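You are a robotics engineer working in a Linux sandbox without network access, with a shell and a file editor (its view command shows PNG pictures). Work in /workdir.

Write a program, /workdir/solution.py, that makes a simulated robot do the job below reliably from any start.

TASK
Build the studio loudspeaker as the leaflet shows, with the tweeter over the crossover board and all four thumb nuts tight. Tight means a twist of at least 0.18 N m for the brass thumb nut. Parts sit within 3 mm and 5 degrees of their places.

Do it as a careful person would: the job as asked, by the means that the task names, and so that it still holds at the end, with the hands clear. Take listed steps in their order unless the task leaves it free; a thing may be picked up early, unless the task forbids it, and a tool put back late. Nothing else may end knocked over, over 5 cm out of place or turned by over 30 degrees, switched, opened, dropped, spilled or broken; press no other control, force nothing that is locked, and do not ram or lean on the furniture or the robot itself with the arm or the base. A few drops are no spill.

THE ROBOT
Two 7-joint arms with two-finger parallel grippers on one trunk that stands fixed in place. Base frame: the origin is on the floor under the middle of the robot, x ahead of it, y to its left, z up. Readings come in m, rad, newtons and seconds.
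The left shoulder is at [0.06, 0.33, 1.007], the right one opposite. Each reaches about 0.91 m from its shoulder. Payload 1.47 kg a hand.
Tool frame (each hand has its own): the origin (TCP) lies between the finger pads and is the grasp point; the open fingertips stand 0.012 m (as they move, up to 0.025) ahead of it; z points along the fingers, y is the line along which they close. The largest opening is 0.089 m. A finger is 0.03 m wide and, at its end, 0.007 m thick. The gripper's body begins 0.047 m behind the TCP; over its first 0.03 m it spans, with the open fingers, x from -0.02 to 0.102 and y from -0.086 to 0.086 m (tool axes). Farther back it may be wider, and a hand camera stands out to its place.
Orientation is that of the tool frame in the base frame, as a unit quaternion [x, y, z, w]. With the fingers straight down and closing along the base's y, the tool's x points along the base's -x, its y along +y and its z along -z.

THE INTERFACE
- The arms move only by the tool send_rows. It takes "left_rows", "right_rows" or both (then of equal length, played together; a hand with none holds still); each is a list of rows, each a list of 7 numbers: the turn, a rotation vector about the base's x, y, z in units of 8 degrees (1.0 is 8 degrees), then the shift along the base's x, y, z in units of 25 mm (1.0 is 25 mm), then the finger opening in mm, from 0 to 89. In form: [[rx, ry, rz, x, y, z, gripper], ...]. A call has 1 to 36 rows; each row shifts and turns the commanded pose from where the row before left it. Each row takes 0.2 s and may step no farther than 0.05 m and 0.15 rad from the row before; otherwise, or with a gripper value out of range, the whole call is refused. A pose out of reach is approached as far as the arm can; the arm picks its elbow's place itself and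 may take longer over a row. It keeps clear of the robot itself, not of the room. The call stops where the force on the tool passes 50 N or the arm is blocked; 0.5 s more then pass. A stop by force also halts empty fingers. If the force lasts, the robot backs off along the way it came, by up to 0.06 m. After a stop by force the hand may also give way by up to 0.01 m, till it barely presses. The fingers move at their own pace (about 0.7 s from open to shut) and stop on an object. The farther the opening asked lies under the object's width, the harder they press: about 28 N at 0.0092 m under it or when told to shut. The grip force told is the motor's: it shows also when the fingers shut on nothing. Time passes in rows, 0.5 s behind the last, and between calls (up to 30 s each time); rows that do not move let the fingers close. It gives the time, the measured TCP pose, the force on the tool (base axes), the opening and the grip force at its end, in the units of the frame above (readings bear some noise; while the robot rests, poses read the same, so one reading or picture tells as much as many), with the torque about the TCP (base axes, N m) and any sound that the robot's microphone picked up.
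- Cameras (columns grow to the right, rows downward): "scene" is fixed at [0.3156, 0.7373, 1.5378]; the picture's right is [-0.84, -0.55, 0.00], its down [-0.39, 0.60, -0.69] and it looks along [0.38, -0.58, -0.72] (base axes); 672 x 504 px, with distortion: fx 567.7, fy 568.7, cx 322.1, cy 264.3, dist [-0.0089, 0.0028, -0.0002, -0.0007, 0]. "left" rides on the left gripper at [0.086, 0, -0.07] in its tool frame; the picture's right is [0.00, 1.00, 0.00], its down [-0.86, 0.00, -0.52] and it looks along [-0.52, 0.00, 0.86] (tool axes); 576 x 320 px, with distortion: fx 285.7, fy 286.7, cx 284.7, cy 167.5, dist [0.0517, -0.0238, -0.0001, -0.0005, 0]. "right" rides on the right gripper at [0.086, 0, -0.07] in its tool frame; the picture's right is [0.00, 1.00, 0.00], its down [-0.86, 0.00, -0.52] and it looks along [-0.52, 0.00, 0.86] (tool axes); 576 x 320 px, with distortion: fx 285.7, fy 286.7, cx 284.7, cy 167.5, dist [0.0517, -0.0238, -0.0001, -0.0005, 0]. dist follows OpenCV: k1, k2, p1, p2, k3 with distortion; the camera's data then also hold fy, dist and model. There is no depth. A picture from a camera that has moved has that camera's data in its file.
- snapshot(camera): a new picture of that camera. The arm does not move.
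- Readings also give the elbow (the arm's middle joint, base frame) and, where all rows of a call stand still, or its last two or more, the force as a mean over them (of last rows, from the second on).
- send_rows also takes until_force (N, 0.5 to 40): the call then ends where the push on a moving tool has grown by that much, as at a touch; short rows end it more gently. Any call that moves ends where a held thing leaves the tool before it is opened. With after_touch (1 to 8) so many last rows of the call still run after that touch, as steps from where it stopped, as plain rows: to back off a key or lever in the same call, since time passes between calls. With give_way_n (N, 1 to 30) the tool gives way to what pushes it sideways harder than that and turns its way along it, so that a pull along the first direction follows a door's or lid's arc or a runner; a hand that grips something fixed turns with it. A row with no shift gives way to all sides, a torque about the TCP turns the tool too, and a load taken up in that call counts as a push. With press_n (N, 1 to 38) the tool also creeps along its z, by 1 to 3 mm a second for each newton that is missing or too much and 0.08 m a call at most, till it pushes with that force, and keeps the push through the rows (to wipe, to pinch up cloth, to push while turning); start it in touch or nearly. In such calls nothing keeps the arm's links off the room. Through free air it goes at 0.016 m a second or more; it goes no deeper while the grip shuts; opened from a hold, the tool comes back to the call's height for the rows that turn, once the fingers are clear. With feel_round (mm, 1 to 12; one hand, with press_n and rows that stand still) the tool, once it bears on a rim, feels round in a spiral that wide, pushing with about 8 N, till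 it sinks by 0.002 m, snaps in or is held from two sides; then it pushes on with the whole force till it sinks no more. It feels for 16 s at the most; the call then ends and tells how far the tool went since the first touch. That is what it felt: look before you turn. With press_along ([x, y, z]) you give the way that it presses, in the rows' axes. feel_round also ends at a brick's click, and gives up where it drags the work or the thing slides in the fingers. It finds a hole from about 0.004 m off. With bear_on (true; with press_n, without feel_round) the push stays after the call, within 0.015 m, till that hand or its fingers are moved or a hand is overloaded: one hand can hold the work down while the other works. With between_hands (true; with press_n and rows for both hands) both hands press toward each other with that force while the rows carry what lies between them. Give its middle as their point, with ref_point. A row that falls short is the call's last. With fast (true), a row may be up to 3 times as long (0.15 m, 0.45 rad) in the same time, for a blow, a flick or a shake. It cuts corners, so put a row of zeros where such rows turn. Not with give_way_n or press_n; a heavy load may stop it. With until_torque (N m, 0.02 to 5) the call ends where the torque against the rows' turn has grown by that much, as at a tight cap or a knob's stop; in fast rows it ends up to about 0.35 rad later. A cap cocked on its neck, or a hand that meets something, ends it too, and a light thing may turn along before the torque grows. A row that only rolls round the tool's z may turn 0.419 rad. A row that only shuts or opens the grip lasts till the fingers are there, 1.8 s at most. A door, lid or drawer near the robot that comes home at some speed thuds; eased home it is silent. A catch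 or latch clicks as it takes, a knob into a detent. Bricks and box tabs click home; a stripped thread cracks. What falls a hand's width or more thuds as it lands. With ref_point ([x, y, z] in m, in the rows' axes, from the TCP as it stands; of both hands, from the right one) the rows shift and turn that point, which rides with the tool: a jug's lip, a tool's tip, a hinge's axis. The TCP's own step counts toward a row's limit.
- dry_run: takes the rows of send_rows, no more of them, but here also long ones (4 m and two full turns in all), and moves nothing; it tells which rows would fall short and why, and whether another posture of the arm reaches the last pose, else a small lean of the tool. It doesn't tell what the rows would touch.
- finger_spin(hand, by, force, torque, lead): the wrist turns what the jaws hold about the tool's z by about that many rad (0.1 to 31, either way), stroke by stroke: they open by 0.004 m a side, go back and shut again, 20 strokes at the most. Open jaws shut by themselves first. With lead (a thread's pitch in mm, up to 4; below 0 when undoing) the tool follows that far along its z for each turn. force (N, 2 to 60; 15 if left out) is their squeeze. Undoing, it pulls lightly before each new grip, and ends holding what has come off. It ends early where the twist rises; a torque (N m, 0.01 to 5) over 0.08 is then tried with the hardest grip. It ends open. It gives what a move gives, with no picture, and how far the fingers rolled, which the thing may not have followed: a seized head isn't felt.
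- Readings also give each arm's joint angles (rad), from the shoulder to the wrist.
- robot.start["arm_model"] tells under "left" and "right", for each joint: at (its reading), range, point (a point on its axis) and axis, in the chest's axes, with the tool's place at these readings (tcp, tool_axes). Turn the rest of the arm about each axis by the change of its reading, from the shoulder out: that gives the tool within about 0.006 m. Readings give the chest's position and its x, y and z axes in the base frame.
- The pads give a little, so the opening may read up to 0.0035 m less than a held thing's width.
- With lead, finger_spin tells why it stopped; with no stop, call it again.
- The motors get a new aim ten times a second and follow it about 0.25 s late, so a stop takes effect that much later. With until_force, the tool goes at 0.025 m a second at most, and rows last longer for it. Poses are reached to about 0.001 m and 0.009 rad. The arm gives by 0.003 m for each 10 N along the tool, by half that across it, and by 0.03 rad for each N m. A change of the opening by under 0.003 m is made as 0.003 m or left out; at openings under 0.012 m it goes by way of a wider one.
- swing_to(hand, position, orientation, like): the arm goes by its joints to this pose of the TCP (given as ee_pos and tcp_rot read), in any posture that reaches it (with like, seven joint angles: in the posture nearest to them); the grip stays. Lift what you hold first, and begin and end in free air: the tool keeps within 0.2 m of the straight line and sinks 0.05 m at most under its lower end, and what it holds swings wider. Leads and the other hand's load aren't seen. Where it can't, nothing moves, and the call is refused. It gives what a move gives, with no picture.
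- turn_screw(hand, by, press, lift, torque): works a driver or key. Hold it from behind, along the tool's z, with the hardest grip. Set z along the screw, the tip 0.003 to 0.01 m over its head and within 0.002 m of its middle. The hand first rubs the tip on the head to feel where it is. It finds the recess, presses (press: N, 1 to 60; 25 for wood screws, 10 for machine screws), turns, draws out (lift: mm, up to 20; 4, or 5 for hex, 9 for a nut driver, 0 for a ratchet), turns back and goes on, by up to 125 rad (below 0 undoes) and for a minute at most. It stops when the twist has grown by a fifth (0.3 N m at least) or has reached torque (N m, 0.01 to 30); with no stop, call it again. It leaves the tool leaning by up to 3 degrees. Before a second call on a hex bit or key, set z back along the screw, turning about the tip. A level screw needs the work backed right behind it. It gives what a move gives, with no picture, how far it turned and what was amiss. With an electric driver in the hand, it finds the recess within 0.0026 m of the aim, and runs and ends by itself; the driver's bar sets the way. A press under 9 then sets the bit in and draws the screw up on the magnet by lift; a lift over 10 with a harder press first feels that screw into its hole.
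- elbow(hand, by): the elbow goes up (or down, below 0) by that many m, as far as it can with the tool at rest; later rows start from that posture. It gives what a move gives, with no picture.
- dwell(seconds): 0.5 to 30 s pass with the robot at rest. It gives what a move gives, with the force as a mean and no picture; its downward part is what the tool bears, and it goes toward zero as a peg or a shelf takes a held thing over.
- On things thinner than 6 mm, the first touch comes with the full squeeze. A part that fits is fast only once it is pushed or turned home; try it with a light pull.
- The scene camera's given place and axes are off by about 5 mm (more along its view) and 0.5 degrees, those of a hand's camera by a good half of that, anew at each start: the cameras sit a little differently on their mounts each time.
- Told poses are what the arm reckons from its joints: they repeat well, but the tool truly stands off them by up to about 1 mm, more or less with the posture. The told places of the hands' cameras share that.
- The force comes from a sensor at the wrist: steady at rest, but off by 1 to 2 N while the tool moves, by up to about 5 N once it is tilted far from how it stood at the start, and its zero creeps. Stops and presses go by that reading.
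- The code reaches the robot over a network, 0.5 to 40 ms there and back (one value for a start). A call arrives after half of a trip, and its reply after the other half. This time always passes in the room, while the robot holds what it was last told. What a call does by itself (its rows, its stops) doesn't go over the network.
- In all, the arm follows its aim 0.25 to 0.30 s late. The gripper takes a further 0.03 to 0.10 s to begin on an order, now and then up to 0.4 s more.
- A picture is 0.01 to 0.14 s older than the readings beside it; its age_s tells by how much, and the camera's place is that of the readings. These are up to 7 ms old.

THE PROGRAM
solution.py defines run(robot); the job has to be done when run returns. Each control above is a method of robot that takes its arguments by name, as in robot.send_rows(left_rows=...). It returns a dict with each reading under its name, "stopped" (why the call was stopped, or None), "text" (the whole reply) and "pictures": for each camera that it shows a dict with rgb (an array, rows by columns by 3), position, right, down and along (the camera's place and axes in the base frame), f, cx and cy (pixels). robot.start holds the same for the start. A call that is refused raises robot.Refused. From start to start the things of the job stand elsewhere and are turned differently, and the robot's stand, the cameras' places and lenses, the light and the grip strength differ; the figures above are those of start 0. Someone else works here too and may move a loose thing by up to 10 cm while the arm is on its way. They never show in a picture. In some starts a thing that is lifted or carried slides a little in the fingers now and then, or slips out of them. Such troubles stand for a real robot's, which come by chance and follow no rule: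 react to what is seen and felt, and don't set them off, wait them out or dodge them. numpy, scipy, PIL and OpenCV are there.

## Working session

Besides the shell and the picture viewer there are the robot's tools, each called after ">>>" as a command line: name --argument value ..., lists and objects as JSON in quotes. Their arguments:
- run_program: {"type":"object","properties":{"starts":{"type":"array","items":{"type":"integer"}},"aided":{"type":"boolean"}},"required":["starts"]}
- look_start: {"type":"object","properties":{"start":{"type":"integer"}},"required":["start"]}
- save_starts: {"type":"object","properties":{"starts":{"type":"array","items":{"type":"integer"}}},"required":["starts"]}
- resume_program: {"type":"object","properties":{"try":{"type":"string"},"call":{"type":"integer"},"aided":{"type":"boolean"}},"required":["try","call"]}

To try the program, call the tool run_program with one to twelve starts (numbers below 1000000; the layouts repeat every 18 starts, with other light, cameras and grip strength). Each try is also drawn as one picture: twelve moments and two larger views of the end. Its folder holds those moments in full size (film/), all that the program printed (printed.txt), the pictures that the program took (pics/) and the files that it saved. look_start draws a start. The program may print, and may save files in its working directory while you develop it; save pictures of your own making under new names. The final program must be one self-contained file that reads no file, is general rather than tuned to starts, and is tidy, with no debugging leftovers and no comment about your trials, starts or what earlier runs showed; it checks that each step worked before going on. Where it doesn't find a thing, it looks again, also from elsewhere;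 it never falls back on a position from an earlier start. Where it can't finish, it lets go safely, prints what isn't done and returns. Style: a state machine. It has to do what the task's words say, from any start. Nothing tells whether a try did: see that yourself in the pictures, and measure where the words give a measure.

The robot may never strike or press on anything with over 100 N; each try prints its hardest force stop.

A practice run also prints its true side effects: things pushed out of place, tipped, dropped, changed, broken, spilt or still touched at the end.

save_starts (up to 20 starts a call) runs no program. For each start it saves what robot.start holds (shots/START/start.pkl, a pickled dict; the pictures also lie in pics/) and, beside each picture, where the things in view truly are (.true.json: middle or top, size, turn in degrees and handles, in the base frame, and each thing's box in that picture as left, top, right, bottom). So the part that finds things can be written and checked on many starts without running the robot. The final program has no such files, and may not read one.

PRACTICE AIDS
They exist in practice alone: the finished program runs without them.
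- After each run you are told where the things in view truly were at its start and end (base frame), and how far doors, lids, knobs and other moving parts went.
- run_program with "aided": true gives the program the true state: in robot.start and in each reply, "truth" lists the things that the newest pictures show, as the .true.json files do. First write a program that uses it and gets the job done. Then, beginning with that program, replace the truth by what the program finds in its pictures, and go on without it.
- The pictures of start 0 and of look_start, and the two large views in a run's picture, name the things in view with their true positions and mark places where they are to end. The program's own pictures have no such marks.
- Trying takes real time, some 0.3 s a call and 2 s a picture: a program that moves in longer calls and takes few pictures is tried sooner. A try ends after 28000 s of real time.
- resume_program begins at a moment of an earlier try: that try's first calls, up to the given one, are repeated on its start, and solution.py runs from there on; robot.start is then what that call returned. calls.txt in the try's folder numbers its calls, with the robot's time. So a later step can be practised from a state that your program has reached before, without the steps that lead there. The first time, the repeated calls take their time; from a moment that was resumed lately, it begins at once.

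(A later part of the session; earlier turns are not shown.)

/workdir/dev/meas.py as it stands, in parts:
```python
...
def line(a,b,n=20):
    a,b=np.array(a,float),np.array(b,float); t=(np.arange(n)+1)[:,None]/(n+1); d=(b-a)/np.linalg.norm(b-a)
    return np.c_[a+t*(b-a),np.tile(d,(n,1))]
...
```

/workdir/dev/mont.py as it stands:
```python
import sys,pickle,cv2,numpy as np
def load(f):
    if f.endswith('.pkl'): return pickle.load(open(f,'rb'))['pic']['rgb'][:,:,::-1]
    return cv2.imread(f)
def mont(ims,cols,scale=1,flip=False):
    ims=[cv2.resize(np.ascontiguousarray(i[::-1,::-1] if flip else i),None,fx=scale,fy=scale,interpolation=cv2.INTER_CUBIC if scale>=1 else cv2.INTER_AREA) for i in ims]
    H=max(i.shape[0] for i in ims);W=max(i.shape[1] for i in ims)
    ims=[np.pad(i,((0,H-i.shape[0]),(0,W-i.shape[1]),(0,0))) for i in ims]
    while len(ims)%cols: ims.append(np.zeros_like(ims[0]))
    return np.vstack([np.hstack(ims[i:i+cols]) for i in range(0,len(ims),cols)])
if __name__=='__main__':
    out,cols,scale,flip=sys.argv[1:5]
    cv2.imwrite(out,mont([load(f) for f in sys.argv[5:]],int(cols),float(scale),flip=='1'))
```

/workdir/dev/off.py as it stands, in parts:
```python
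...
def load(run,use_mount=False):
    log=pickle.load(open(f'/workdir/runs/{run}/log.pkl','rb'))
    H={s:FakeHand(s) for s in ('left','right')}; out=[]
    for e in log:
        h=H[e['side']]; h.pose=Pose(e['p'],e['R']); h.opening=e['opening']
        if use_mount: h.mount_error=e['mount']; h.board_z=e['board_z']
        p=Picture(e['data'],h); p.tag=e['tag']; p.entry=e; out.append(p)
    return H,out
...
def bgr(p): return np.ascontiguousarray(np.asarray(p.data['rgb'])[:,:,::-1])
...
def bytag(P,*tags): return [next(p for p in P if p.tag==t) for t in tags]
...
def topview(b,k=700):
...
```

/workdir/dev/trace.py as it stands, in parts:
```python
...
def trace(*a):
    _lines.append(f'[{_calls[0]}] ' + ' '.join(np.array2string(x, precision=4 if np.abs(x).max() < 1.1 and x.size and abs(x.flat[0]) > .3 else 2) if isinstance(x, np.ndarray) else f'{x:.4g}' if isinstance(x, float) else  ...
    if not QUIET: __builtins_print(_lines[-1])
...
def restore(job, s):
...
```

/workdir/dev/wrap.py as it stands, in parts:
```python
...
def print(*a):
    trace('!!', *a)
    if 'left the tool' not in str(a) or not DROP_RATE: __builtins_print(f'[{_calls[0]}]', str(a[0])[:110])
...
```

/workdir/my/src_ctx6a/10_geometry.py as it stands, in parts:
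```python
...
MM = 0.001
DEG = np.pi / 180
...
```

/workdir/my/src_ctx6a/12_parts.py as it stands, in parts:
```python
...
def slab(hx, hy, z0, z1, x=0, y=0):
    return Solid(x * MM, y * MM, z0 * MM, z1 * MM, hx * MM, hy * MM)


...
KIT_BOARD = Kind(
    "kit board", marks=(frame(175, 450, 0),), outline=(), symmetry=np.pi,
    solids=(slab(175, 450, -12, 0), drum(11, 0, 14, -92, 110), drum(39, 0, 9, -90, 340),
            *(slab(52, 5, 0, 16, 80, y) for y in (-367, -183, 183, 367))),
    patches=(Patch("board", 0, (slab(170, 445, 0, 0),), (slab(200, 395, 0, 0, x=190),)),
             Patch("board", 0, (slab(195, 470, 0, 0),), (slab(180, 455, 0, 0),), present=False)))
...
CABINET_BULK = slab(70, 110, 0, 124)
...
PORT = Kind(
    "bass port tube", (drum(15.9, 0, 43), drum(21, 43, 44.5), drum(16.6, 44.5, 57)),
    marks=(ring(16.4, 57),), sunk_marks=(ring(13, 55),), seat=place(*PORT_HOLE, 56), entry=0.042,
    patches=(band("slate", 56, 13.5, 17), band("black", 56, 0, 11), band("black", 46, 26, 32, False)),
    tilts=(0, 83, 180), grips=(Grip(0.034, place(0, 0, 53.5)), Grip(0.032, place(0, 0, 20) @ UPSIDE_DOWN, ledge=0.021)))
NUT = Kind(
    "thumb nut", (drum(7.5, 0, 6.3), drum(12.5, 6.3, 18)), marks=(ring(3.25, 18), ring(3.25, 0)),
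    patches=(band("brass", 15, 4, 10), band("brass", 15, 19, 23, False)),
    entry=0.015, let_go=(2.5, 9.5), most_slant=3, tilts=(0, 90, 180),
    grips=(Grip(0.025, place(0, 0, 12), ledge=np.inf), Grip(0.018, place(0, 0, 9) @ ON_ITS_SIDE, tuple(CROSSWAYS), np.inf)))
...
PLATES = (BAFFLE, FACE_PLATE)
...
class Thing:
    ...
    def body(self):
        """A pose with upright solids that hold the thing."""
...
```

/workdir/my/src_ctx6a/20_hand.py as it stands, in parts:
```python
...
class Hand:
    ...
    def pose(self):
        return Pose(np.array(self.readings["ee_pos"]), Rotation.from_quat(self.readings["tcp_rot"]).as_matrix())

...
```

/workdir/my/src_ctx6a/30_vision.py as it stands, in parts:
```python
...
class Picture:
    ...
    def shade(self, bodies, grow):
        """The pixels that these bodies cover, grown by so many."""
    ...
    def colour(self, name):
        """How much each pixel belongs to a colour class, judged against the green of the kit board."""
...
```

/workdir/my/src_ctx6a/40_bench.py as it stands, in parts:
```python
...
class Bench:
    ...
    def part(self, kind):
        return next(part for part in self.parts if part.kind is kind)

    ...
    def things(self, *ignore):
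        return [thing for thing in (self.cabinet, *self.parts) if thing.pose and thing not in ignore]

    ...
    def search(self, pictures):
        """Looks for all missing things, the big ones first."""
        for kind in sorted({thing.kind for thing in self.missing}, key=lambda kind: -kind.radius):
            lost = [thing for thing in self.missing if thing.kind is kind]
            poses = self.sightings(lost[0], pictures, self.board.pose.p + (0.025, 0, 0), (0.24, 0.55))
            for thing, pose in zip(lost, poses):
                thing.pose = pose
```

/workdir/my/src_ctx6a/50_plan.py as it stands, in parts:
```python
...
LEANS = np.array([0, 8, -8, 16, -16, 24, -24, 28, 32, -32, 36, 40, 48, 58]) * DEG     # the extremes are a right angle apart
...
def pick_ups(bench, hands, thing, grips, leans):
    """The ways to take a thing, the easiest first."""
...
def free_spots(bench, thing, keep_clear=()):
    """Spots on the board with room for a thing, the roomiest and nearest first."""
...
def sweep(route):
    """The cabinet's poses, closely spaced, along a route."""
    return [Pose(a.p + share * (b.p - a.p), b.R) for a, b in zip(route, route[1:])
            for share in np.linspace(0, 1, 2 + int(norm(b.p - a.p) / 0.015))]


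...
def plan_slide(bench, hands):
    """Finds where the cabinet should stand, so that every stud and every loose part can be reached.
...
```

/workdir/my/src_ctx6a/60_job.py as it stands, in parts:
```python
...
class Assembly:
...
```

>>> run_program --starts '[0,4,5,9,11,13]' --aided true

```text
start 0: the program ran to its end; ended at 181 s after 88 calls; force stops 0; side effects: none; picture: runs/024_start0/film.png
truly, at the start (base frame, m): crossover board middle [0.584, 0.353, 0.769], turned 79.0 degrees; damping block middle [0.535, -0.014, 0.767], turned 3.0 degrees; baffle board middle [0.735, 0.395, 0.774], turned -90.0 degrees; woofer middle [0.565, 0.46, 0.784], turned -90.0 degrees; tweeter middle [0.522, -0.198, 0.769], turned 51.0 degrees; bass port tube middle [0.501, 0.1, 0.78], turned -31.0 degrees; loudspeaker face plate middle [0.735, -0.155, 0.772], turned -90.0 degrees; brass thumb nut middle [0.639, -0.154, 0.761], turned 0.0 degrees; brass thumb nut middle [0.598, -0.135, 0.761], turned -88.0 degrees; brass thumb nut middle [0.481, 0.194, 0.761], turned 178.0 degrees; brass thumb nut middle [0.546, -0.105, 0.761], turned 139.0 degrees; loudspeaker kit board middle [0.655, 0.12, 0.754], turned -90.0 degrees; loudspeaker cabinet middle [0.717, 0.12, 0.814], turned -90.0 degrees
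truly, at the end (base frame, m): crossover board middle [0.584, 0.353, 0.769], turned 79.0 degrees; damping block middle [0.718, 0.162, 0.779], turned 90.0 degrees; baffle board middle [0.735, 0.395, 0.774], turned -90.0 degrees; woofer middle [0.565, 0.46, 0.784], turned -90.0 degrees; tweeter middle [0.522, -0.198, 0.769], turned 51.0 degrees; bass port tube middle [0.504, 0.091, 0.78], turned -30.0 degrees; loudspeaker face plate middle [0.735, -0.155, 0.772], turned -90.0 degrees; brass thumb nut middle [0.639, -0.154, 0.761], turned 0.0 degrees; brass thumb nut middle [0.598, -0.135, 0.761], turned -88.0 degrees; brass thumb nut middle [0.481, 0.194, 0.761], turned 178.0 degrees; brass thumb nut middle [0.546, -0.105, 0.761], turned 139.0 degrees; cassette pack middle [0.725, -0.65, 0.775], turned -87.0 degrees; effects pedal box middle [0.637, -0.67, 0.764], turned -94.0 degrees; address label middle [0.87, -0.61, 0.815], turned -90.0 degrees; label feeder middle [0.896, -0.61, 0.777], turned -90.0 degrees; loudspeaker cabinet middle [0.717, 0.12, 0.814], turned -90.0 degrees
[86] no way to go on was found
[86] not done: the crossover board is not in its place
[86] not done: the baffle board is not in its place
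[86] not done: the woofer is not in its place
[86] not done: the tweeter is not in its place
[86] not done: the bass port tube is not in its place
[86] not done: the face plate is not in its place
[86] not done: the thumb nut is not in its place
[86] not done: the thumb nut is not in its place
[86] not done: the thumb nut is not in its place
[86] not done: the thumb nut is not in its place
[86] not done: the thumb nuts are not all tight
calls 88 pics 27 cpu 31

start 4: the program ran to its end; ended at 692 s after 366 calls; force stops 0; side effects: none; picture: runs/024_start4/film.png
truly, at the start (base frame, m): crossover board middle [0.563, 0.22, 0.769], turned -90.0 degrees; damping block middle [0.547, -0.141, 0.767], turned 9.0 degrees; baffle board middle [0.735, 0.295, 0.774], turned -90.0 degrees; woofer middle [0.516, 0.428, 0.784], turned 126.0 degrees; tweeter middle [0.619, -0.349, 0.769], turned -3.0 degrees; bass port tube middle [0.57, 0.054, 0.78], turned 23.0 degrees; loudspeaker face plate middle [0.735, -0.255, 0.772], turned -90.0 degrees; brass thumb nut middle [0.622, -0.145, 0.761], turned 142.0 degrees; brass thumb nut middle [0.512, -0.265, 0.761], turned -118.0 degrees; brass thumb nut middle [0.487, 0.073, 0.761], turned 65.0 degrees; brass thumb nut middle [0.487, 0.172, 0.761], turned 132.0 degrees; loudspeaker kit board middle [0.655, 0.02, 0.754], turned -90.0 degrees; loudspeaker cabinet middle [0.717, 0.02, 0.814], turned -90.0 degrees
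truly, at the end (base frame, m): crossover board middle [0.563, 0.22, 0.769], turned -90.0 degrees; damping block middle [0.61, 0.013, 0.779], turned 92.0 degrees; baffle board middle [0.735, 0.295, 0.774], turned -90.0 degrees; woofer middle [0.516, 0.428, 0.784], turned 126.0 degrees; tweeter middle [0.619, -0.349, 0.769], turned -3.0 degrees; bass port tube middle [0.547, -0.311, 0.78], turned 26.0 degrees; loudspeaker face plate middle [0.735, -0.255, 0.772], turned -90.0 degrees; brass thumb nut middle [0.516, -0.369, 0.761], turned -128.0 degrees; brass thumb nut middle [0.512, -0.265, 0.761], turned -118.0 degrees; brass thumb nut middle [0.621, 0.156, 0.761], turned 65.0 degrees; brass thumb nut middle [0.487, 0.172, 0.761], turned 132.0 degrees; blue patch lead middle [0.805, 0.639, 0.743]; cassette pack middle [0.725, -0.75, 0.775], turned -87.0 degrees; effects pedal box middle [0.637, -0.77, 0.764], turned -94.0 degrees
[364] no way to go on was found
[364] not done: the damping block is not in its place
[364] not done: the crossover board is not in its place
[364] not done: the baffle board is not in its place
[364] not done: the woofer is not in its place
[364] not done: the tweeter is not in its place
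[364] not done: the bass port tube is not in its place
[364] not done: the face plate is not in its place
[364] not done: the thumb nut is not in its place
[364] not done: the thumb nut is not in its place
[364] not done: the thumb nut is not in its place
[364] not done: the thumb nut is not in its place
[364] not done: the thumb nuts are not all tight
calls 366 pics 102 cpu 88

start 5: the program ran to its end; ended at 379 s after 207 calls; force stops 0; side effects: none; picture: runs/024_start5/film.png
truly, at the start (base frame, m): crossover board middle [0.534, 0.278, 0.769], turned -180.0 degrees; damping block middle [0.533, -0.393, 0.767], turned 45.0 degrees; baffle board middle [0.735, 0.295, 0.774], turned -90.0 degrees; woofer middle [0.523, 0.434, 0.784], turned -134.0 degrees; tweeter middle [0.612, -0.285, 0.769], turned -95.0 degrees; bass port tube middle [0.486, -0.029, 0.78], turned 21.0 degrees; loudspeaker face plate middle [0.735, -0.255, 0.772], turned -90.0 degrees; brass thumb nut middle [0.546, 0.078, 0.761], turned -123.0 degrees; brass thumb nut middle [0.617, -0.084, 0.761], turned 25.0 degrees; brass thumb nut middle [0.563, -0.064, 0.761], turned 83.0 degrees; brass thumb nut middle [0.488, -0.099, 0.761], turned -50.0 degrees; loudspeaker kit board middle [0.655, 0.02, 0.754], turned -90.0 degrees; loudspeaker cabinet middle [0.717, 0.02, 0.814], turned -90.0 degrees
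truly, at the end (base frame, m): crossover board middle [0.534, 0.278, 0.769], turned -180.0 degrees; damping block middle [0.581, -0.133, 0.78], turned 171.0 degrees; baffle board middle [0.735, 0.295, 0.774], turned -90.0 degrees; woofer middle [0.523, 0.434, 0.784], turned -134.0 degrees; tweeter middle [0.612, -0.285, 0.769], turned -95.0 degrees; bass port tube middle [0.486, -0.029, 0.78], turned 21.0 degrees; loudspeaker face plate middle [0.735, -0.255, 0.772], turned -90.0 degrees; brass thumb nut middle [0.501, 0.051, 0.761], turned -123.0 degrees; brass thumb nut middle [0.545, -0.292, 0.761], turned 85.0 degrees; brass thumb nut middle [0.517, -0.213, 0.761], turned 29.0 degrees; brass thumb nut middle [0.517, -0.385, 0.761], turned -1.0 degrees; blue patch lead middle [0.805, 0.639, 0.743]; cassette pack middle [0.725, -0.75, 0.775], turned -87.0 degrees; effects pedal box middle [0.637, -0.77, 0.764], turned -94.0 degrees; address label middle [0.87, -0.71, 0.815], turned -90.0 degrees
[133] take: the fingers met something on their way to the thumb nut
[204] no way to go on was found
[204] not done: the damping block is not in its place
[204] not done: the crossover board is not in its place
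[204] not done: the baffle board is not in its place
[204] not done: the woofer is not in its place
[204] not done: the tweeter is not in its place
[204] not done: the bass port tube is not in its place
[204] not done: the face plate is not in its place
[204] not done: the thumb nut is not in its place
[204] not done: the thumb nut is not in its place
[204] not done: the thumb nut is not in its place
[204] not done: the thumb nut is not in its place
[204] not done: the thumb nuts are not all tight
calls 207 pics 53 cpu 43

start 9: the program ran to its end; ended at 354 s after 172 calls; force stops 0; side effects: none; picture: runs/024_start9/film.png
truly, at the start (base frame, m): crossover board middle [0.55, 0.186, 0.769], turned 57.0 degrees; damping block middle [0.536, -0.21, 0.767], turned -149.0 degrees; baffle board middle [0.735, 0.245, 0.774], turned -90.0 degrees; woofer middle [0.571, 0.4, 0.784], turned 121.0 degrees; tweeter middle [0.52, -0.368, 0.769], turned 81.0 degrees; bass port tube middle [0.509, -0.048, 0.78], turned 145.0 degrees; loudspeaker face plate middle [0.735, -0.305, 0.772], turned -90.0 degrees; brass thumb nut middle [0.506, 0.012, 0.761], turned -139.0 degrees; brass thumb nut middle [0.592, -0.301, 0.761], turned -39.0 degrees; brass thumb nut middle [0.516, 0.282, 0.761], turned -111.0 degrees; brass thumb nut middle [0.6, 0.01, 0.761], turned 33.0 degrees; loudspeaker kit board middle [0.655, -0.03, 0.754], turned -90.0 degrees; loudspeaker cabinet middle [0.717, -0.03, 0.814], turned -90.0 degrees
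truly, at the end (base frame, m): crossover board middle [0.592, 0.171, 0.775], turned -86.0 degrees; damping block middle [0.624, -0.011, 0.779], turned -90.0 degrees; baffle board middle [0.735, 0.245, 0.774], turned -90.0 degrees; woofer middle [0.571, 0.4, 0.784], turned 121.0 degrees; tweeter middle [0.52, -0.368, 0.769], turned 81.0 degrees; bass port tube middle [0.509, -0.048, 0.78], turned 145.0 degrees; loudspeaker face plate middle [0.735, -0.305, 0.772], turned -90.0 degrees; brass thumb nut middle [0.503, 0.089, 0.761], turned -150.0 degrees; brass thumb nut middle [0.592, -0.301, 0.761], turned -39.0 degrees; brass thumb nut middle [0.516, 0.282, 0.761], turned -111.0 degrees; brass thumb nut middle [0.532, -0.207, 0.761], turned 53.0 degrees; blue patch lead middle [0.805, 0.589, 0.743]; blue patch plug middle [0.781, 0.717, 0.747], turned -9.0 degrees; blue patch plug middle [0.829, 0.717, 0.747], turned -165.0 degrees; cassette pack middle [0.725, -0.8, 0.775], turned -87.0 degrees; address label middle [0.87, -0.76, 0.815], turned -90.0 degrees
[170] no way to go on was found
[170] not done: the crossover board is not in its place
[170] not done: the baffle board is not in its place
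[170] not done: the woofer is not in its place
[170] not done: the tweeter is not in its place
[170] not done: the bass port tube is not in its place
[170] not done: the face plate is not in its place
[170] not done: the thumb nut is not in its place
[170] not done: the thumb nut is not in its place
[170] not done: the thumb nut is not in its place
[170] not done: the thumb nut is not in its place
[170] not done: the thumb nuts are not all tight
calls 172 pics 47 cpu 45

start 11: the program ran to its end; ended at 476 s after 257 calls; force stops 0; side effects: none; picture: runs/024_start11/film.png
truly, at the start (base frame, m): crossover board middle [0.578, 0.242, 0.769], turned 60.0 degrees; damping block middle [0.525, -0.198, 0.767], turned -136.0 degrees; baffle board middle [0.735, 0.295, 0.774], turned -90.0 degrees; woofer middle [0.57, 0.429, 0.784], turned -124.0 degrees; tweeter middle [0.609, -0.348, 0.769], turned -90.0 degrees; bass port tube middle [0.599, 0.107, 0.78], turned -105.0 degrees; loudspeaker face plate middle [0.735, -0.255, 0.772], turned -90.0 degrees; brass thumb nut middle [0.509, 0.154, 0.761], turned 64.0 degrees; brass thumb nut middle [0.509, 0.09, 0.761], turned -53.0 degrees; brass thumb nut middle [0.595, -0.113, 0.761], turned -84.0 degrees; brass thumb nut middle [0.559, -0.009, 0.761], turned 85.0 degrees; loudspeaker kit board middle [0.655, 0.02, 0.754], turned -90.0 degrees; loudspeaker cabinet middle [0.717, 0.02, 0.814], turned -90.0 degrees
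truly, at the end (base frame, m): crossover board middle [0.578, 0.242, 0.769], turned 60.0 degrees; damping block middle [0.638, 0.043, 0.779], turned -90.0 degrees; baffle board middle [0.735, 0.295, 0.774], turned -90.0 degrees; woofer middle [0.57, 0.429, 0.784], turned -124.0 degrees; tweeter middle [0.609, -0.348, 0.769], turned -90.0 degrees; bass port tube middle [0.515, -0.324, 0.78], turned -153.0 degrees; loudspeaker face plate middle [0.735, -0.255, 0.772], turned -90.0 degrees; brass thumb nut middle [0.509, 0.154, 0.761], turned 64.0 degrees; brass thumb nut middle [0.509, 0.09, 0.761], turned -53.0 degrees; brass thumb nut middle [0.515, -0.399, 0.761], turned -86.0 degrees; brass thumb nut middle [0.501, 0.007, 0.761], turned 114.0 degrees; blue patch lead middle [0.805, 0.639, 0.743]; cassette pack middle [0.725, -0.75, 0.775], turned -87.0 degrees; effects pedal box middle [0.637, -0.77, 0.764], turned -94.0 degrees; address label middle [0.87, -0.71, 0.815], turned -90.0 degrees
[242] fit: the damping block has slipped out
[255] no way to go on was found
[255] not done: the damping block is not in its place
[255] not done: the crossover board is not in its place
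[255] not done: the baffle board is not in its place
[255] not done: the woofer is not in its place
[255] not done: the tweeter is not in its place
[255] not done: the bass port tube is not in its place
[255] not done: the face plate is not in its place
[255] not done: the thumb nut is not in its place
[255] not done: the thumb nut is not in its place
[255] not done: the thumb nut is not in its place
[255] not done: the thumb nut is not in its place
[255] not done: the thumb nuts are not all tight
calls 257 pics 66 cpu 61

start 13: the program ran to its end; ended at 538 s after 270 calls; force stops 0; side effects: none; picture: runs/024_start13/film.png
truly, at the start (base frame, m): crossover board middle [0.593, 0.307, 0.769], turned 79.0 degrees; damping block middle [0.535, -0.133, 0.767], turned 45.0 degrees; baffle board middle [0.735, 0.395, 0.774], turned -90.0 degrees; woofer middle [0.565, 0.46, 0.784], turned -90.0 degrees; tweeter middle [0.605, -0.29, 0.769], turned -160.0 degrees; bass port tube middle [0.542, 0.058, 0.78], turned -118.0 degrees; loudspeaker face plate middle [0.735, -0.155, 0.772], turned -90.0 degrees; brass thumb nut middle [0.592, 0.126, 0.761], turned -106.0 degrees; brass thumb nut middle [0.481, 0.26, 0.761], turned -156.0 degrees; brass thumb nut middle [0.626, -0.14, 0.761], turned 53.0 degrees; brass thumb nut middle [0.516, 0.204, 0.761], turned -38.0 degrees; loudspeaker kit board middle [0.655, 0.12, 0.754], turned -90.0 degrees
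truly, at the end (base frame, m): crossover board middle [0.593, 0.307, 0.769], turned 79.0 degrees; damping block middle [0.581, 0.107, 0.779], turned 91.0 degrees; baffle board middle [0.735, 0.395, 0.774], turned -90.0 degrees; woofer middle [0.565, 0.46, 0.784], turned -90.0 degrees; tweeter middle [0.605, -0.29, 0.769], turned -160.0 degrees; bass port tube middle [0.521, -0.192, 0.78], turned -148.0 degrees; loudspeaker face plate middle [0.735, -0.155, 0.772], turned -90.0 degrees; brass thumb nut middle [0.528, -0.266, 0.761], turned 46.0 degrees; brass thumb nut middle [0.481, 0.26, 0.761], turned -156.0 degrees; brass thumb nut middle [0.626, -0.14, 0.761], turned 53.0 degrees; brass thumb nut middle [0.502, 0.314, 0.761], turned -23.0 degrees; cassette pack middle [0.725, -0.65, 0.775], turned -87.0 degrees; effects pedal box middle [0.637, -0.67, 0.764], turned -94.0 degrees; address label middle [0.87, -0.61, 0.815], turned -90.0 degrees; label feeder middle [0.896, -0.61, 0.777], turned -90.0 degrees; blue patch lead middle [0.805, 0.739, 0.743]
[268] no way to go on was found
[268] not done: the damping block is not in its place
[268] not done: the crossover board is not in its place
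[268] not done: the baffle board is not in its place
[268] not done: the woofer is not in its place
[268] not done: the tweeter is not in its place
[268] not done: the bass port tube is not in its place
[268] not done: the face plate is not in its place
[268] not done: the thumb nut is not in its place
[268] not done: the thumb nut is not in its place
[268] not done: the thumb nut is not in its place
[268] not done: the thumb nut is not in its place
[268] not done: the thumb nuts are not all tight
calls 270 pics 75 cpu 47
```

```bash
cd /workdir && cat > my/g.sh <<'EOF'
#!/bin/bash
# g.sh RUN [from [to]] : short story of a run
awk -F'[][]' -v a=${2:-0} -v b=${3:-99999} '$2>=a && $2<=b' /workdir/runs/$1/trace.txt | grep -E "${P:-FIT |RELAY|SLIDE |!!|drop|TRUTH}" | grep -v "== \|not done" | sed -E 's/\(stopped in row ([0-9]+) \([a-z]+ hand\): the held.*/slip r\1/; s/the [a-z]+ arm did not get where it was sent//; s/ \[[0-9, ]+\] \[\(/ truth /; s/ +/ /g' | cut -c1-${W:-130}
EOF
chmod +x my/g.sh; for r in 0 4 5 9 11 13; do echo "=== $r"; my/g.sh 024_start$r | tail -n 12; done
```

```text
=== 0
[32] FIT damping block (0.534,-0.013,t0) left h-87/0>h-0/0 ease 12.7 to (0.716,0.163,t0)
[61] RELAY bass port tube (0.501,0.099,t0) right h45/0>h30/0 ease 13.6 to (0.530,0.001,t0)
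[73] !! set_down: (TEST: the held thing left the tool)
[86] drop bass port tube [0.5061 0.0783 0.767 ] truth [0.504, 0.091, 0.78], 0)]
[86] !! no way to go on was found
=== 4
[243] drop damping block [0.6244 0.0428 0.7775] truth [0.647, 0.05, 0.784], 6)]
[243] TRUTH USED [0.647, 0.05, 0.784] 6 0.56
[243] RELAY thumb nut (0.622,-0.145,t0) right h-90/0>h-0/0 ease 11.6 to (0.515,-0.370,t0)
[263] SLIDE cabinet (0.644,0.002,t0) left h-90/0>h-90/0 ease 12.6 to (0.625,-0.028,t0)
[280] RELAY bass port tube (0.590,-0.235,t0) right h15/0>h-0/0 ease 13.6 to (0.545,-0.310,t0)
[295] drop bass port tube [ 0.59 -0.2347 0.7668] truth [0.546, -0.315, 0.771], 83)]
[295] TRUTH USED [0.546, -0.315, 0.771] 83 0.76
[295] RELAY thumb nut (0.487,0.074,t0) left h45/0>h45/0 ease 12.1 to (0.621,0.155,t0)
[315] RELAY bass port tube (0.532,-0.341,t84) right h62/24>h60/60 ease 2.1 to (0.545,-0.310,t0)
[335] SLIDE cabinet (0.627,-0.021,t0) left h-90/0>h-90/0 ease 12.8 to (0.569,-0.116,t0)
[350] SLIDE cabinet (0.572,-0.108,t0) left h-88/0>h-88/0 ease 12.9 to (0.617,-0.028,t0)
[364] !! no way to go on was found
=== 5
[126] drop damping block [ 0.6022 -0.0939 0.7772] truth [0.58, -0.132, 0.78], 90)]
[126] TRUTH USED [0.58, -0.132, 0.78] 90 0.2
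[126] RELAY thumb nut (0.607,-0.190,t0) right h-45/0>h-0/0 ease 12.9 to (0.516,-0.340,t0)
[133] !! take: the fingers met something on their way to the thumb nut
[137] RELAY thumb nut (0.607,-0.190,t0) right h-75/0>h-0/0 ease 12.4 to (0.516,-0.340,t0)
[148] !! set_down: (TEST: the held thing left the tool)
[160] drop thumb nut [ 0.539 -0.3026 0.767 ] truth [0.545, -0.292, 0.761], 0)]
[160] RELAY thumb nut (0.517,-0.189,t0) right h15/0>h-0/0 ease 11.6 to (0.516,-0.385,t0)
[173] !! set_down: (TEST: the held thing left the tool)
[185] drop thumb nut [ 0.5163 -0.2243 0.767 ] truth [0.517, -0.213, 0.761], 0)]
[185] RELAY thumb nut (0.488,-0.098,t0) right h-45/0>h-0/0 ease 12.8 to (0.516,-0.385,t0)
[204] !! no way to go on was found
=== 9
[84] RELAY thumb nut (0.601,0.011,t0) right h0/0>h15/0 ease 10.9 to (0.516,-0.254,t0)
[96] !! set_down: (TEST: the held thing left the tool)
[108] drop thumb nut [ 0.527 -0.2199 0.7668] truth [0.532, -0.207, 0.761], 0)]
[108] RELAY thumb nut (0.506,0.014,t0) right h60/0>h45/0 ease 13.5 to (0.502,0.121,t0)
[118] !! set_down: (TEST: the held thing left the tool)
[131] drop thumb nut [0.5027 0.1001 0.7668] truth [0.503, 0.089, 0.761], 0)]
[131] SLIDE cabinet (0.716,-0.030,t0) right h90/0>h90/0 ease 11.9 to (0.617,-0.053,t0)
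[146] FIT crossover board (0.550,0.188,t0) right h42/8>h75/8 ease 6.9 to (0.624,-0.108,t0)
[157] !! fit: (TEST: the held thing left the tool)
[170] drop crossover board [0.584 0.0526 0.8536] truth [0.592, 0.171, 0.775], 119)]
[170] TRUTH USED [0.592, 0.171, 0.775] 119 0.61
[170] !! no way to go on was found
=== 11
[146] !! set_down: (TEST: the held thing left the tool)
[158] drop bass port tube [ 0.5544 -0.0883 0.7675] truth [0.555, -0.075, 0.78], 0)]
[158] RELAY bass port tube (0.556,-0.076,t0) right h30/0>h-0/0 ease 13.6 to (0.516,-0.324,t0)
[168] !! set_down: (TEST: the held thing left the tool)
[180] drop bass port tube [ 0.5518 -0.0972 0.7675] truth [0.554, -0.083, 0.78], 0)]
[180] RELAY bass port tube (0.555,-0.083,t0) right h30/0>h-0/0 ease 13.6 to (0.516,-0.324,t0)
[199] SLIDE cabinet (0.717,0.020,t0) left h-90/0>h-90/0 ease 11.7 to (0.633,-0.003,t0)
[214] FIT damping block (0.525,-0.198,t0) right h-46/0>h-0/0 ease 11.9 to (0.636,0.043,t0)
[242] !! fit: the damping block has slipped out
[255] drop damping block [0.6364 0.0432 0.7795] truth [0.638, 0.043, 0.779], 0)]
[255] TRUTH USED [0.638, 0.043, 0.779] 0 0.89
[255] !! no way to go on was found
=== 13
[191] FIT damping block (0.537,-0.074,t0) left h-49/0>h0/0 ease 13.3 to (0.596,0.150,t0)
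[202] !! fit: (TEST: the held thing left the tool)
[215] drop damping block [ 0.5424 -0.0522 0.7673] truth [0.54, -0.066, 0.767], 0)]
[215] FIT damping block (0.540,-0.065,t0) left h-43/8>h0/8 ease 8.4 to (0.596,0.150,t0)
[230] !! fit: (TEST: the held thing left the tool)
[242] drop damping block [0.5951 0.1494 0.7796] truth [0.596, 0.148, 0.779], 0)]
[242] TRUTH USED [0.596, 0.148, 0.779] 0 0.44
[242] SLIDE cabinet (0.596,0.105,t0) right h90/0>h90/0 ease 12.9 to (0.585,0.056,t0)
[257] FIT damping block (0.596,0.148,t1) left h-3/0>h2/0 ease 12.8 to (0.582,0.106,t0)
[268] drop damping block [0.5957 0.1483 0.7787] truth [0.581, 0.107, 0.779], 0)]
[268] TRUTH USED [0.581, 0.107, 0.779] 0 0.68
[268] !! no way to go on was found
```

```bash
cd /workdir && cat my/t17.py; cat >> dev/off.py <<'EOF'
class _FR:
    Refused=RuntimeError
    def __init__(s,n): s.start=pickle.load(open(f'/workdir/shots/{n%18}/start.pkl','rb'))
def jobat(run,call,state=''):
    import re
    S=pickle.load(open(f'/workdir/runs/{run}/states.pkl','rb')); key=[k for k in S if k[0]==call and k[1].startswith(state)][0]
    job=Assembly(_FR(int(re.search(r'start(\d+)',run).group(1)))); restore(job,S[key]); return job
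EOF
cat > my/t23.py <<'EOF'
exec(open('/workdir/dev/off.py').read())
job=jobat('024_start0',86,'CHOOSE'); b=job.bench; H=job.hands
for t in b.things(): print(t.kind.name,t.pose.p,round(t.pose.tilt/DEG))
s=plan_slide(b,H); print([p.p for p in s[0]],[p.kind.name for p in s[1]])
th=b.part(PORT); print(len(pick_ups(b,H,th,PORT.grips,LEANS)))
kc=[(pose, (CABINET_BULK,)) for pose in sweep(s[0])]
print(free_spots(b,th,kc))
cv2.imwrite('my/a.png',topview(b))
EOF
python3 my/t23.py
```

```text
exec(open('/workdir/dev/off.py').read())
# t17.py RUN CALL STATE : nearest things to the hand at a checkpoint
class R0:
    Refused=Exception
    def __init__(s,n): s.start=pickle.load(open(f'/workdir/shots/{n%18}/start.pkl','rb'))
def jobat(run,call,state=''):
    import re
    S=pickle.load(open(f'/workdir/runs/{run}/states.pkl','rb')); key=[k for k in S if k[0]==call and k[1].startswith(state)][0]
    job=Assembly(R0(int(re.search(r'start(\d+)',run).group(1)))); restore(job,S[key]); return job
if __name__=='__main__':
    job=jobat(sys.argv[1],int(sys.argv[2]),sys.argv[3]); b=job.bench; h=job.move.hand
    print(h.pose.p,h.opening,h.opening_aim,job.move.thing.pose.p)
    pts,rad=h.hull(h.pose,h.opening)
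    for t in b.things():
        pose,sol=t.body(); d=np.min([s.distance(pose.local(pts))-rad for s in sol],0); i=d.argmin()
        if d[i]<.03: print(t.kind.name,t.pose.p,round(d[i]*1e3,1),h.pose.local(pts[i])*1e3,pts[i])
    L=pickle.load(open(f'/workdir/runs/{sys.argv[1]}/log.pkl','rb'))
    e=[e for e in L if e['tag']<=int(sys.argv[2])][-1]
    for t in e['truth']: print(t['name'],t['centre'],t['yaw'],t['tilt'])
cabinet [0.7162 0.119  0.7509] 0
damping block [0.7161 0.163  0.7629] 0
crossover board [0.5839 0.3517 0.752 ] 0
baffle board [0.7346 0.3939 0.7672] 0
woofer [0.565  0.4587 0.752 ] 0
tweeter [ 0.521  -0.1977  0.752 ] 0
bass port tube [0.5038 0.0905 0.752 ] 0
face plate [ 0.7339 -0.1553  0.7688] 0
thumb nut [ 0.5971 -0.135   0.752 ] 0
thumb nut [ 0.6382 -0.1542  0.752 ] 0
thumb nut [ 0.5451 -0.1048  0.752 ] 0
thumb nut [0.481  0.1989 0.7525] 90
[array([0.7162, 0.119 , 0.7509]), array([0.7162, 0.0725, 0.7509]), array([0.616 , 0.0726, 0.7509]), array([0.616 , 0.0726, 0.7509])] ['thumb nut']
28
[array([ 0.59  , -0.2844,  0.752 ]), array([ 0.605 , -0.2394,  0.752 ]), array([0.515 , 0.2706, 0.752 ]), array([ 0.5149, -0.2994,  0.752 ]), array([ 0.5   , -0.0744,  0.752 ]), array([0.56  , 0.2856, 0.752 ]), array([ 0.5   , -0.1194,  0.752 ]), array([ 0.59  , -0.1944,  0.752 ]), array([ 0.545 , -0.2694,  0.752 ]), array([0.5   , 0.2256, 0.752 ])]
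```

```bash
cd /workdir && cat >> my/t23.py <<'EOF'
nut=s[1][0]; print(nut.pose.p, nut.pose.R[:,2]); pk=pick_ups(b,H,nut,NUT.grips,LEANS); print(len(pk),[(m.hand.side,round(m.lean/DEG),round(m.ease/MM,1)) for m in pk[:8]])
EOF
python3 my/t23.py | tail -2; grep "sighting" runs/024_start0/trace.txt | head -20
```

```text
[0.481  0.1989 0.7525] [-0.5755 -0.8178 -0.    ]
0 []
[32]   sighting cabinet [0.7164 0.1192 0.752 ] 0 0.77 0.73
[32]   sighting cabinet [0.7162 0.0906 0.752 ] 0 0.61 0.39
[32]   sighting cabinet [0.716  0.1511 0.752 ] 0 0.59 0.43
[32]   sighting damping block [ 0.5344 -0.013   0.752 ] 0 1 0.78
[32]   sighting crossover board [0.5839 0.3517 0.752 ] 0 0.82 0.86
[32]   sighting woofer [0.565  0.4587 0.752 ] 0 0.85 0.98
[32]   sighting tweeter [ 0.521  -0.1977  0.752 ] 0 0.98 0.98
[32]   sighting tweeter [0.5181 0.1093 0.7708] 69 0.48 0.42
[32]   sighting bass port tube [0.5009 0.0989 0.752 ] 0 0.96 0.82
[32]   sighting bass port tube [ 0.4019 -0.0938  0.7558] 83 0.65 0.36
[32]   sighting bass port tube [0.4873 0.1123 0.7558] 83 0.53 0.34
[32]   sighting thumb nut [ 0.6382 -0.1542  0.752 ] 0 1 0.88
[32]   sighting thumb nut [ 0.5971 -0.135   0.752 ] 0 1 0.9
[32]   sighting thumb nut [0.481  0.1989 0.7525] 90 1 0.56
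[32]   sighting thumb nut [ 0.5451 -0.1048  0.752 ] 0 0.95 0.83
[86]   sighting bass port tube [0.5038 0.0905 0.752 ] 0 0.87 0.7
```

```bash
cd /workdir && cat > my/t24.py <<'EOF'
exec(open('/workdir/dev/off.py').read())
ims=[]
for run,tag in (('024_start9',170),('024_start5',126),('024_start4',295),('024_start4',243)):
    H,P=load(run,True); last=bytag(P,tag)[0]; name,point,tags=last.entry['drop']
    for p in bytag(P,*tags): ims.append(cv2.resize((255*(bgr(p)/255)**.75).astype(np.uint8),None,fx=.8,fy=.8))
cv2.imwrite('my/a.png',mont(ims,4))
EOF
python3 my/t24.py
```

```text
(no output)
```

View /workdir/my/a.png

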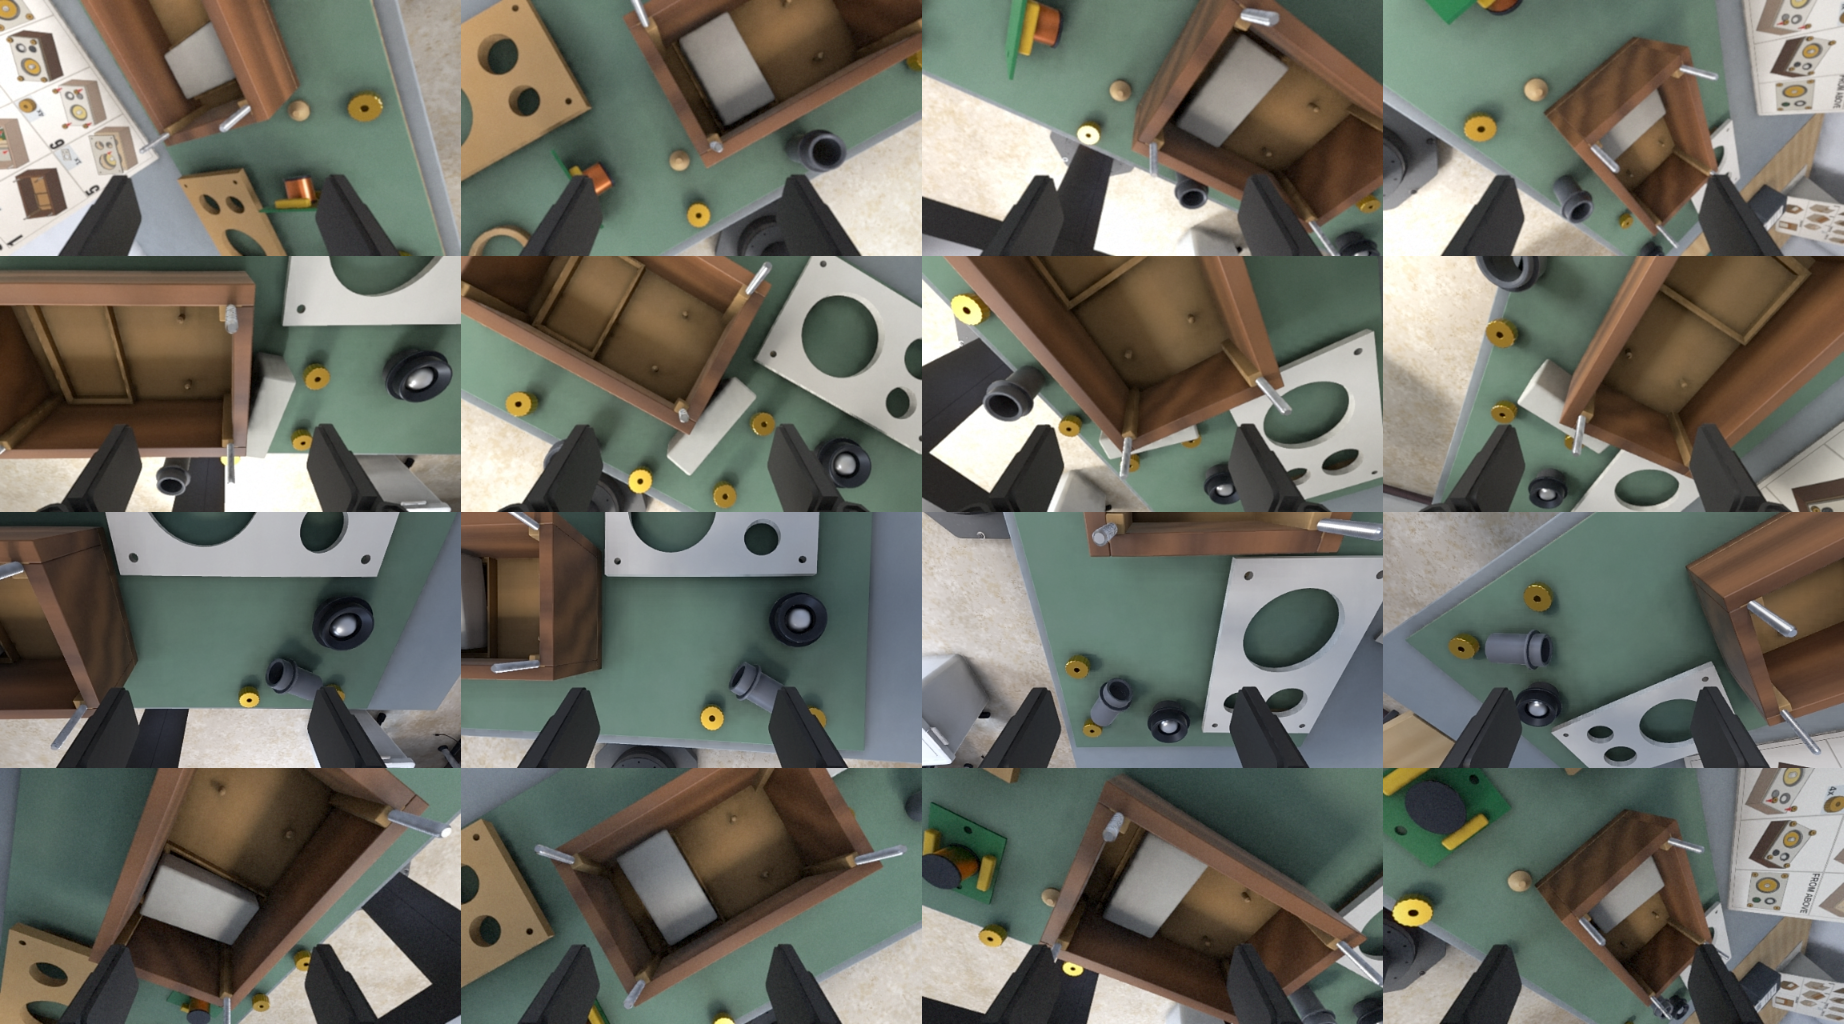

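```bash
cd /workdir && python3 - <<'EOF'
import pickle,glob,re
for f in sorted(glob.glob('runs/02[0-4]_start*/trace.txt')):
    T=open(f).read().split('\n'); cur=None; L=None
    for i,l in enumerate(T):
        if re.search(r'\] (FIT|RELAY) ',l): cur=l
        if '!!' in l and ('left the tool' in l or 'slipped' in l) and 'TEST' not in l:
            L=L or pickle.load(open(f.replace('trace.txt','log.pkl'),'rb')); call=int(l[1:l.index(']')])
            name=re.search(r'(FIT|RELAY) (.*?) \(',cur).group(2); xy=[float(v) for v in re.search(r'\(([-\d.]+),([-\d.]+)',cur).groups()]
            grip=[int(x[1:x.index(']')]) for x in T[:i] if '  grip' in x][-1]
            tr=[t for e in L if call<e['tag']<call+14 for t in e['truth'] or [] if name in t['name']]
            t=min(tr,key=lambda t:(t['centre'][0]-xy[0])**2+(t['centre'][1]-xy[1])**2) if tr else None
            print(f[5:-10],name,xy,'calls after grip',call-grip,re.search(r'row \d+|slipped',l).group(0),t and (t['centre'],t['tilt']))
EOF
```

```text
020_start10 thumb nut [0.528, -0.085] calls after grip 1 row 5 ([0.526, -0.085, 0.761], 0)
020_start8 bass port tube [0.59, 0.042] calls after grip 3 row 11 ([0.598, 0.188, 0.78], 0)
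020_start8 woofer [0.565, 0.408] calls after grip 1 row 5 ([0.566, 0.41, 0.784], 0)
020_start8 thumb nut [0.502, 0.142] calls after grip 2 row 7 ([0.505, 0.122, 0.764], 90)
020_start9 thumb nut [0.6, 0.011] calls after grip 2 row 7 ([0.606, 0.015, 0.761], 0)
023_start21 thumb nut [0.59, 0.155] calls after grip 1 row 4 ([0.59, 0.154, 0.761], 0)
023_start21 thumb nut [0.591, 0.154] calls after grip 3 row 1 ([0.589, 0.156, 0.761], 0)
023_start21 thumb nut [0.518, -0.281] calls after grip 2 row 8 ([0.526, -0.231, 0.761], 0)
023_start24 face plate [0.735, -0.256] calls after grip 2 row 5 ([0.734, -0.257, 0.772], 0)
023_start24 thumb nut [0.523, -0.126] calls after grip 3 row 6 ([0.549, -0.096, 0.761], 0)
023_start26 thumb nut [0.615, -0.196] calls after grip 1 row 4 ([0.614, -0.194, 0.761], 0)
023_start26 thumb nut [0.614, -0.195] calls after grip 1 row 4 ([0.614, -0.195, 0.761], 0)
024_start11 damping block [0.525, -0.198] calls after grip 16 slipped ([0.638, 0.043, 0.779], 0)
```

```bash
cd /workdir && cat > my/t25.py <<'EOF'
exec(open('/workdir/dev/off.py').read())
# chroma statistics inside known silhouettes, over many pictures
import collections
S=collections.defaultdict(list)
for run in ('023_start21','023_start24','023_start26','024_start0','024_start4','024_start5','024_start9','024_start11','024_start13'):
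    H,P=load(run,True); St=pickle.load(open(f'runs/{run}/states.pkl','rb')); k=[k for k in St if k[1]=='CHOOSE'][0]
    b=jobat(run,*k).bench
    for h in H.values(): h.mount_error=[p for p in P if p.hand is h][-1].entry['mount']
    for p in P:
        if p.tag>k[0]: break
        p.colour('wood'); light=p.smooth.mean(-1); red=p.smooth[...,0]-p.smooth[...,1]; blue=p.smooth[...,2]-p.smooth[...,1]
        F=np.dstack([a-c for a,c in zip((red,blue,light),p.hand.balance)])
        sh={t:p.shade([t.body()],0) for t in b.things()}; allsh=sum(cv2.dilate(s,np.ones((5,5))) for s in sh.values())
        for t,s in sh.items():
            m=cv2.erode(s,np.ones((3,3)))*p.free*(allsh<1.5)
            if t.kind in PLATES: m=m*(p.colour('board')<.2)
            if m.sum(): S[t.kind.name].append(F[m>0][::max(1,int(m.sum()/300))])
        bs=p.shade([(b.board.pose,KIT_BOARD.solids[:1])],0)
        m=cv2.erode(bs,np.ones((7,7)))*p.free*(allsh<.5); S['board'].append(F[m>0][::300])
        m=p.shade([(b.board.pose,(slab(20,440,-12,-12,x=200),))],0)*p.free*(allsh<.5)*(1-bs); S['table'].append(F[m>0][::30])
names=list(S); ims=[]
for ax in ((0,1),(1,2)):
  for n in names:
    X=np.vstack(S[n]); rng={0:(-1.5,1.5),1:(-2,1),2:(-2,1.5)}
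    Hh=np.histogram2d(X[:,ax[1]],X[:,ax[0]],150,[rng[ax[1]],rng[ax[0]]])[0][::-1]
    im=cv2.applyColorMap((255*(Hh/Hh.max())**.35).astype(np.uint8),cv2.COLORMAP_TURBO)
    for v in np.arange(-2,2,.5):
        x=int((v-rng[ax[0]][0])/(rng[ax[0]][1]-rng[ax[0]][0])*150); y=149-int((v-rng[ax[1]][0])/(rng[ax[1]][1]-rng[ax[1]][0])*150)
        c=(255,255,255) if v==0 else (90,90,90); cv2.line(im,(x,0),(x,150),c); cv2.line(im,(0,y),(150,y),c)
    im=cv2.resize(im,(225,225)); cv2.putText(im,n[:10],(2,12),0,.45,(255,255,255)); ims.append(im)
    if ax==(0,1): print(n,np.percentile(X,[5,25,50,75,95],axis=0).T.round(2).tolist())
cv2.imwrite('my/a.png',mont(ims,6))
EOF
python3 my/t25.py
```

```text
cabinet [[0.18, 0.27, 0.33, 0.36, 0.42], [-0.58, -0.49, -0.44, -0.38, -0.28], [-1.44, -1.01, -0.78, -0.53, -0.13]]
damping block [[-0.14, -0.1, -0.09, -0.08, -0.07], [-0.08, -0.04, -0.02, -0.01, -0.01], [-0.45, 0.17, 0.7, 0.77, 0.88]]
crossover board [[-1.15, -0.91, -0.53, -0.12, 0.28], [-1.56, -0.76, -0.48, -0.3, 0.18], [-1.69, -0.96, -0.6, -0.28, 0.18]]
baffle board [[0.1, 0.17, 0.18, 0.19, 0.21], [-0.51, -0.46, -0.45, -0.43, -0.38], [-0.7, 0.17, 0.27, 0.35, 0.48]]
woofer [[-0.2, -0.15, -0.09, 0.15, 0.19], [-1.33, -0.83, 0.03, 0.12, 0.18], [-1.83, -0.92, -0.52, -0.13, 0.29]]
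bass port tube [[-0.31, -0.21, -0.17, -0.14, -0.09], [-0.11, 0.03, 0.08, 0.11, 0.17], [-2.34, -1.23, -0.85, -0.41, -0.05]]
face plate [[-0.11, -0.09, -0.08, -0.07, -0.06], [-0.03, -0.01, -0.0, 0.0, 0.02], [0.18, 0.66, 0.77, 0.86, 1.03]]
thumb nut [[-0.09, 0.09, 0.18, 0.22, 0.26], [-1.72, -1.25, -1.14, -0.96, -0.58], [-1.22, -0.64, -0.21, 0.06, 0.54]]
board [[-0.39, -0.37, -0.36, -0.34, -0.16], [-0.18, -0.16, -0.15, -0.14, -0.08], [-0.58, -0.2, -0.02, 0.08, 0.25]]
table [[-0.18, -0.16, -0.15, -0.14, -0.12], [0.02, 0.05, 0.07, 0.08, 0.1], [-0.26, 0.03, 0.2, 0.35, 0.51]]
tweeter [[-0.31, -0.22, -0.17, -0.13, -0.08], [-0.01, 0.06, 0.13, 0.18, 0.25], [-2.22, -1.67, -1.3, -0.92, 0.38]]
```

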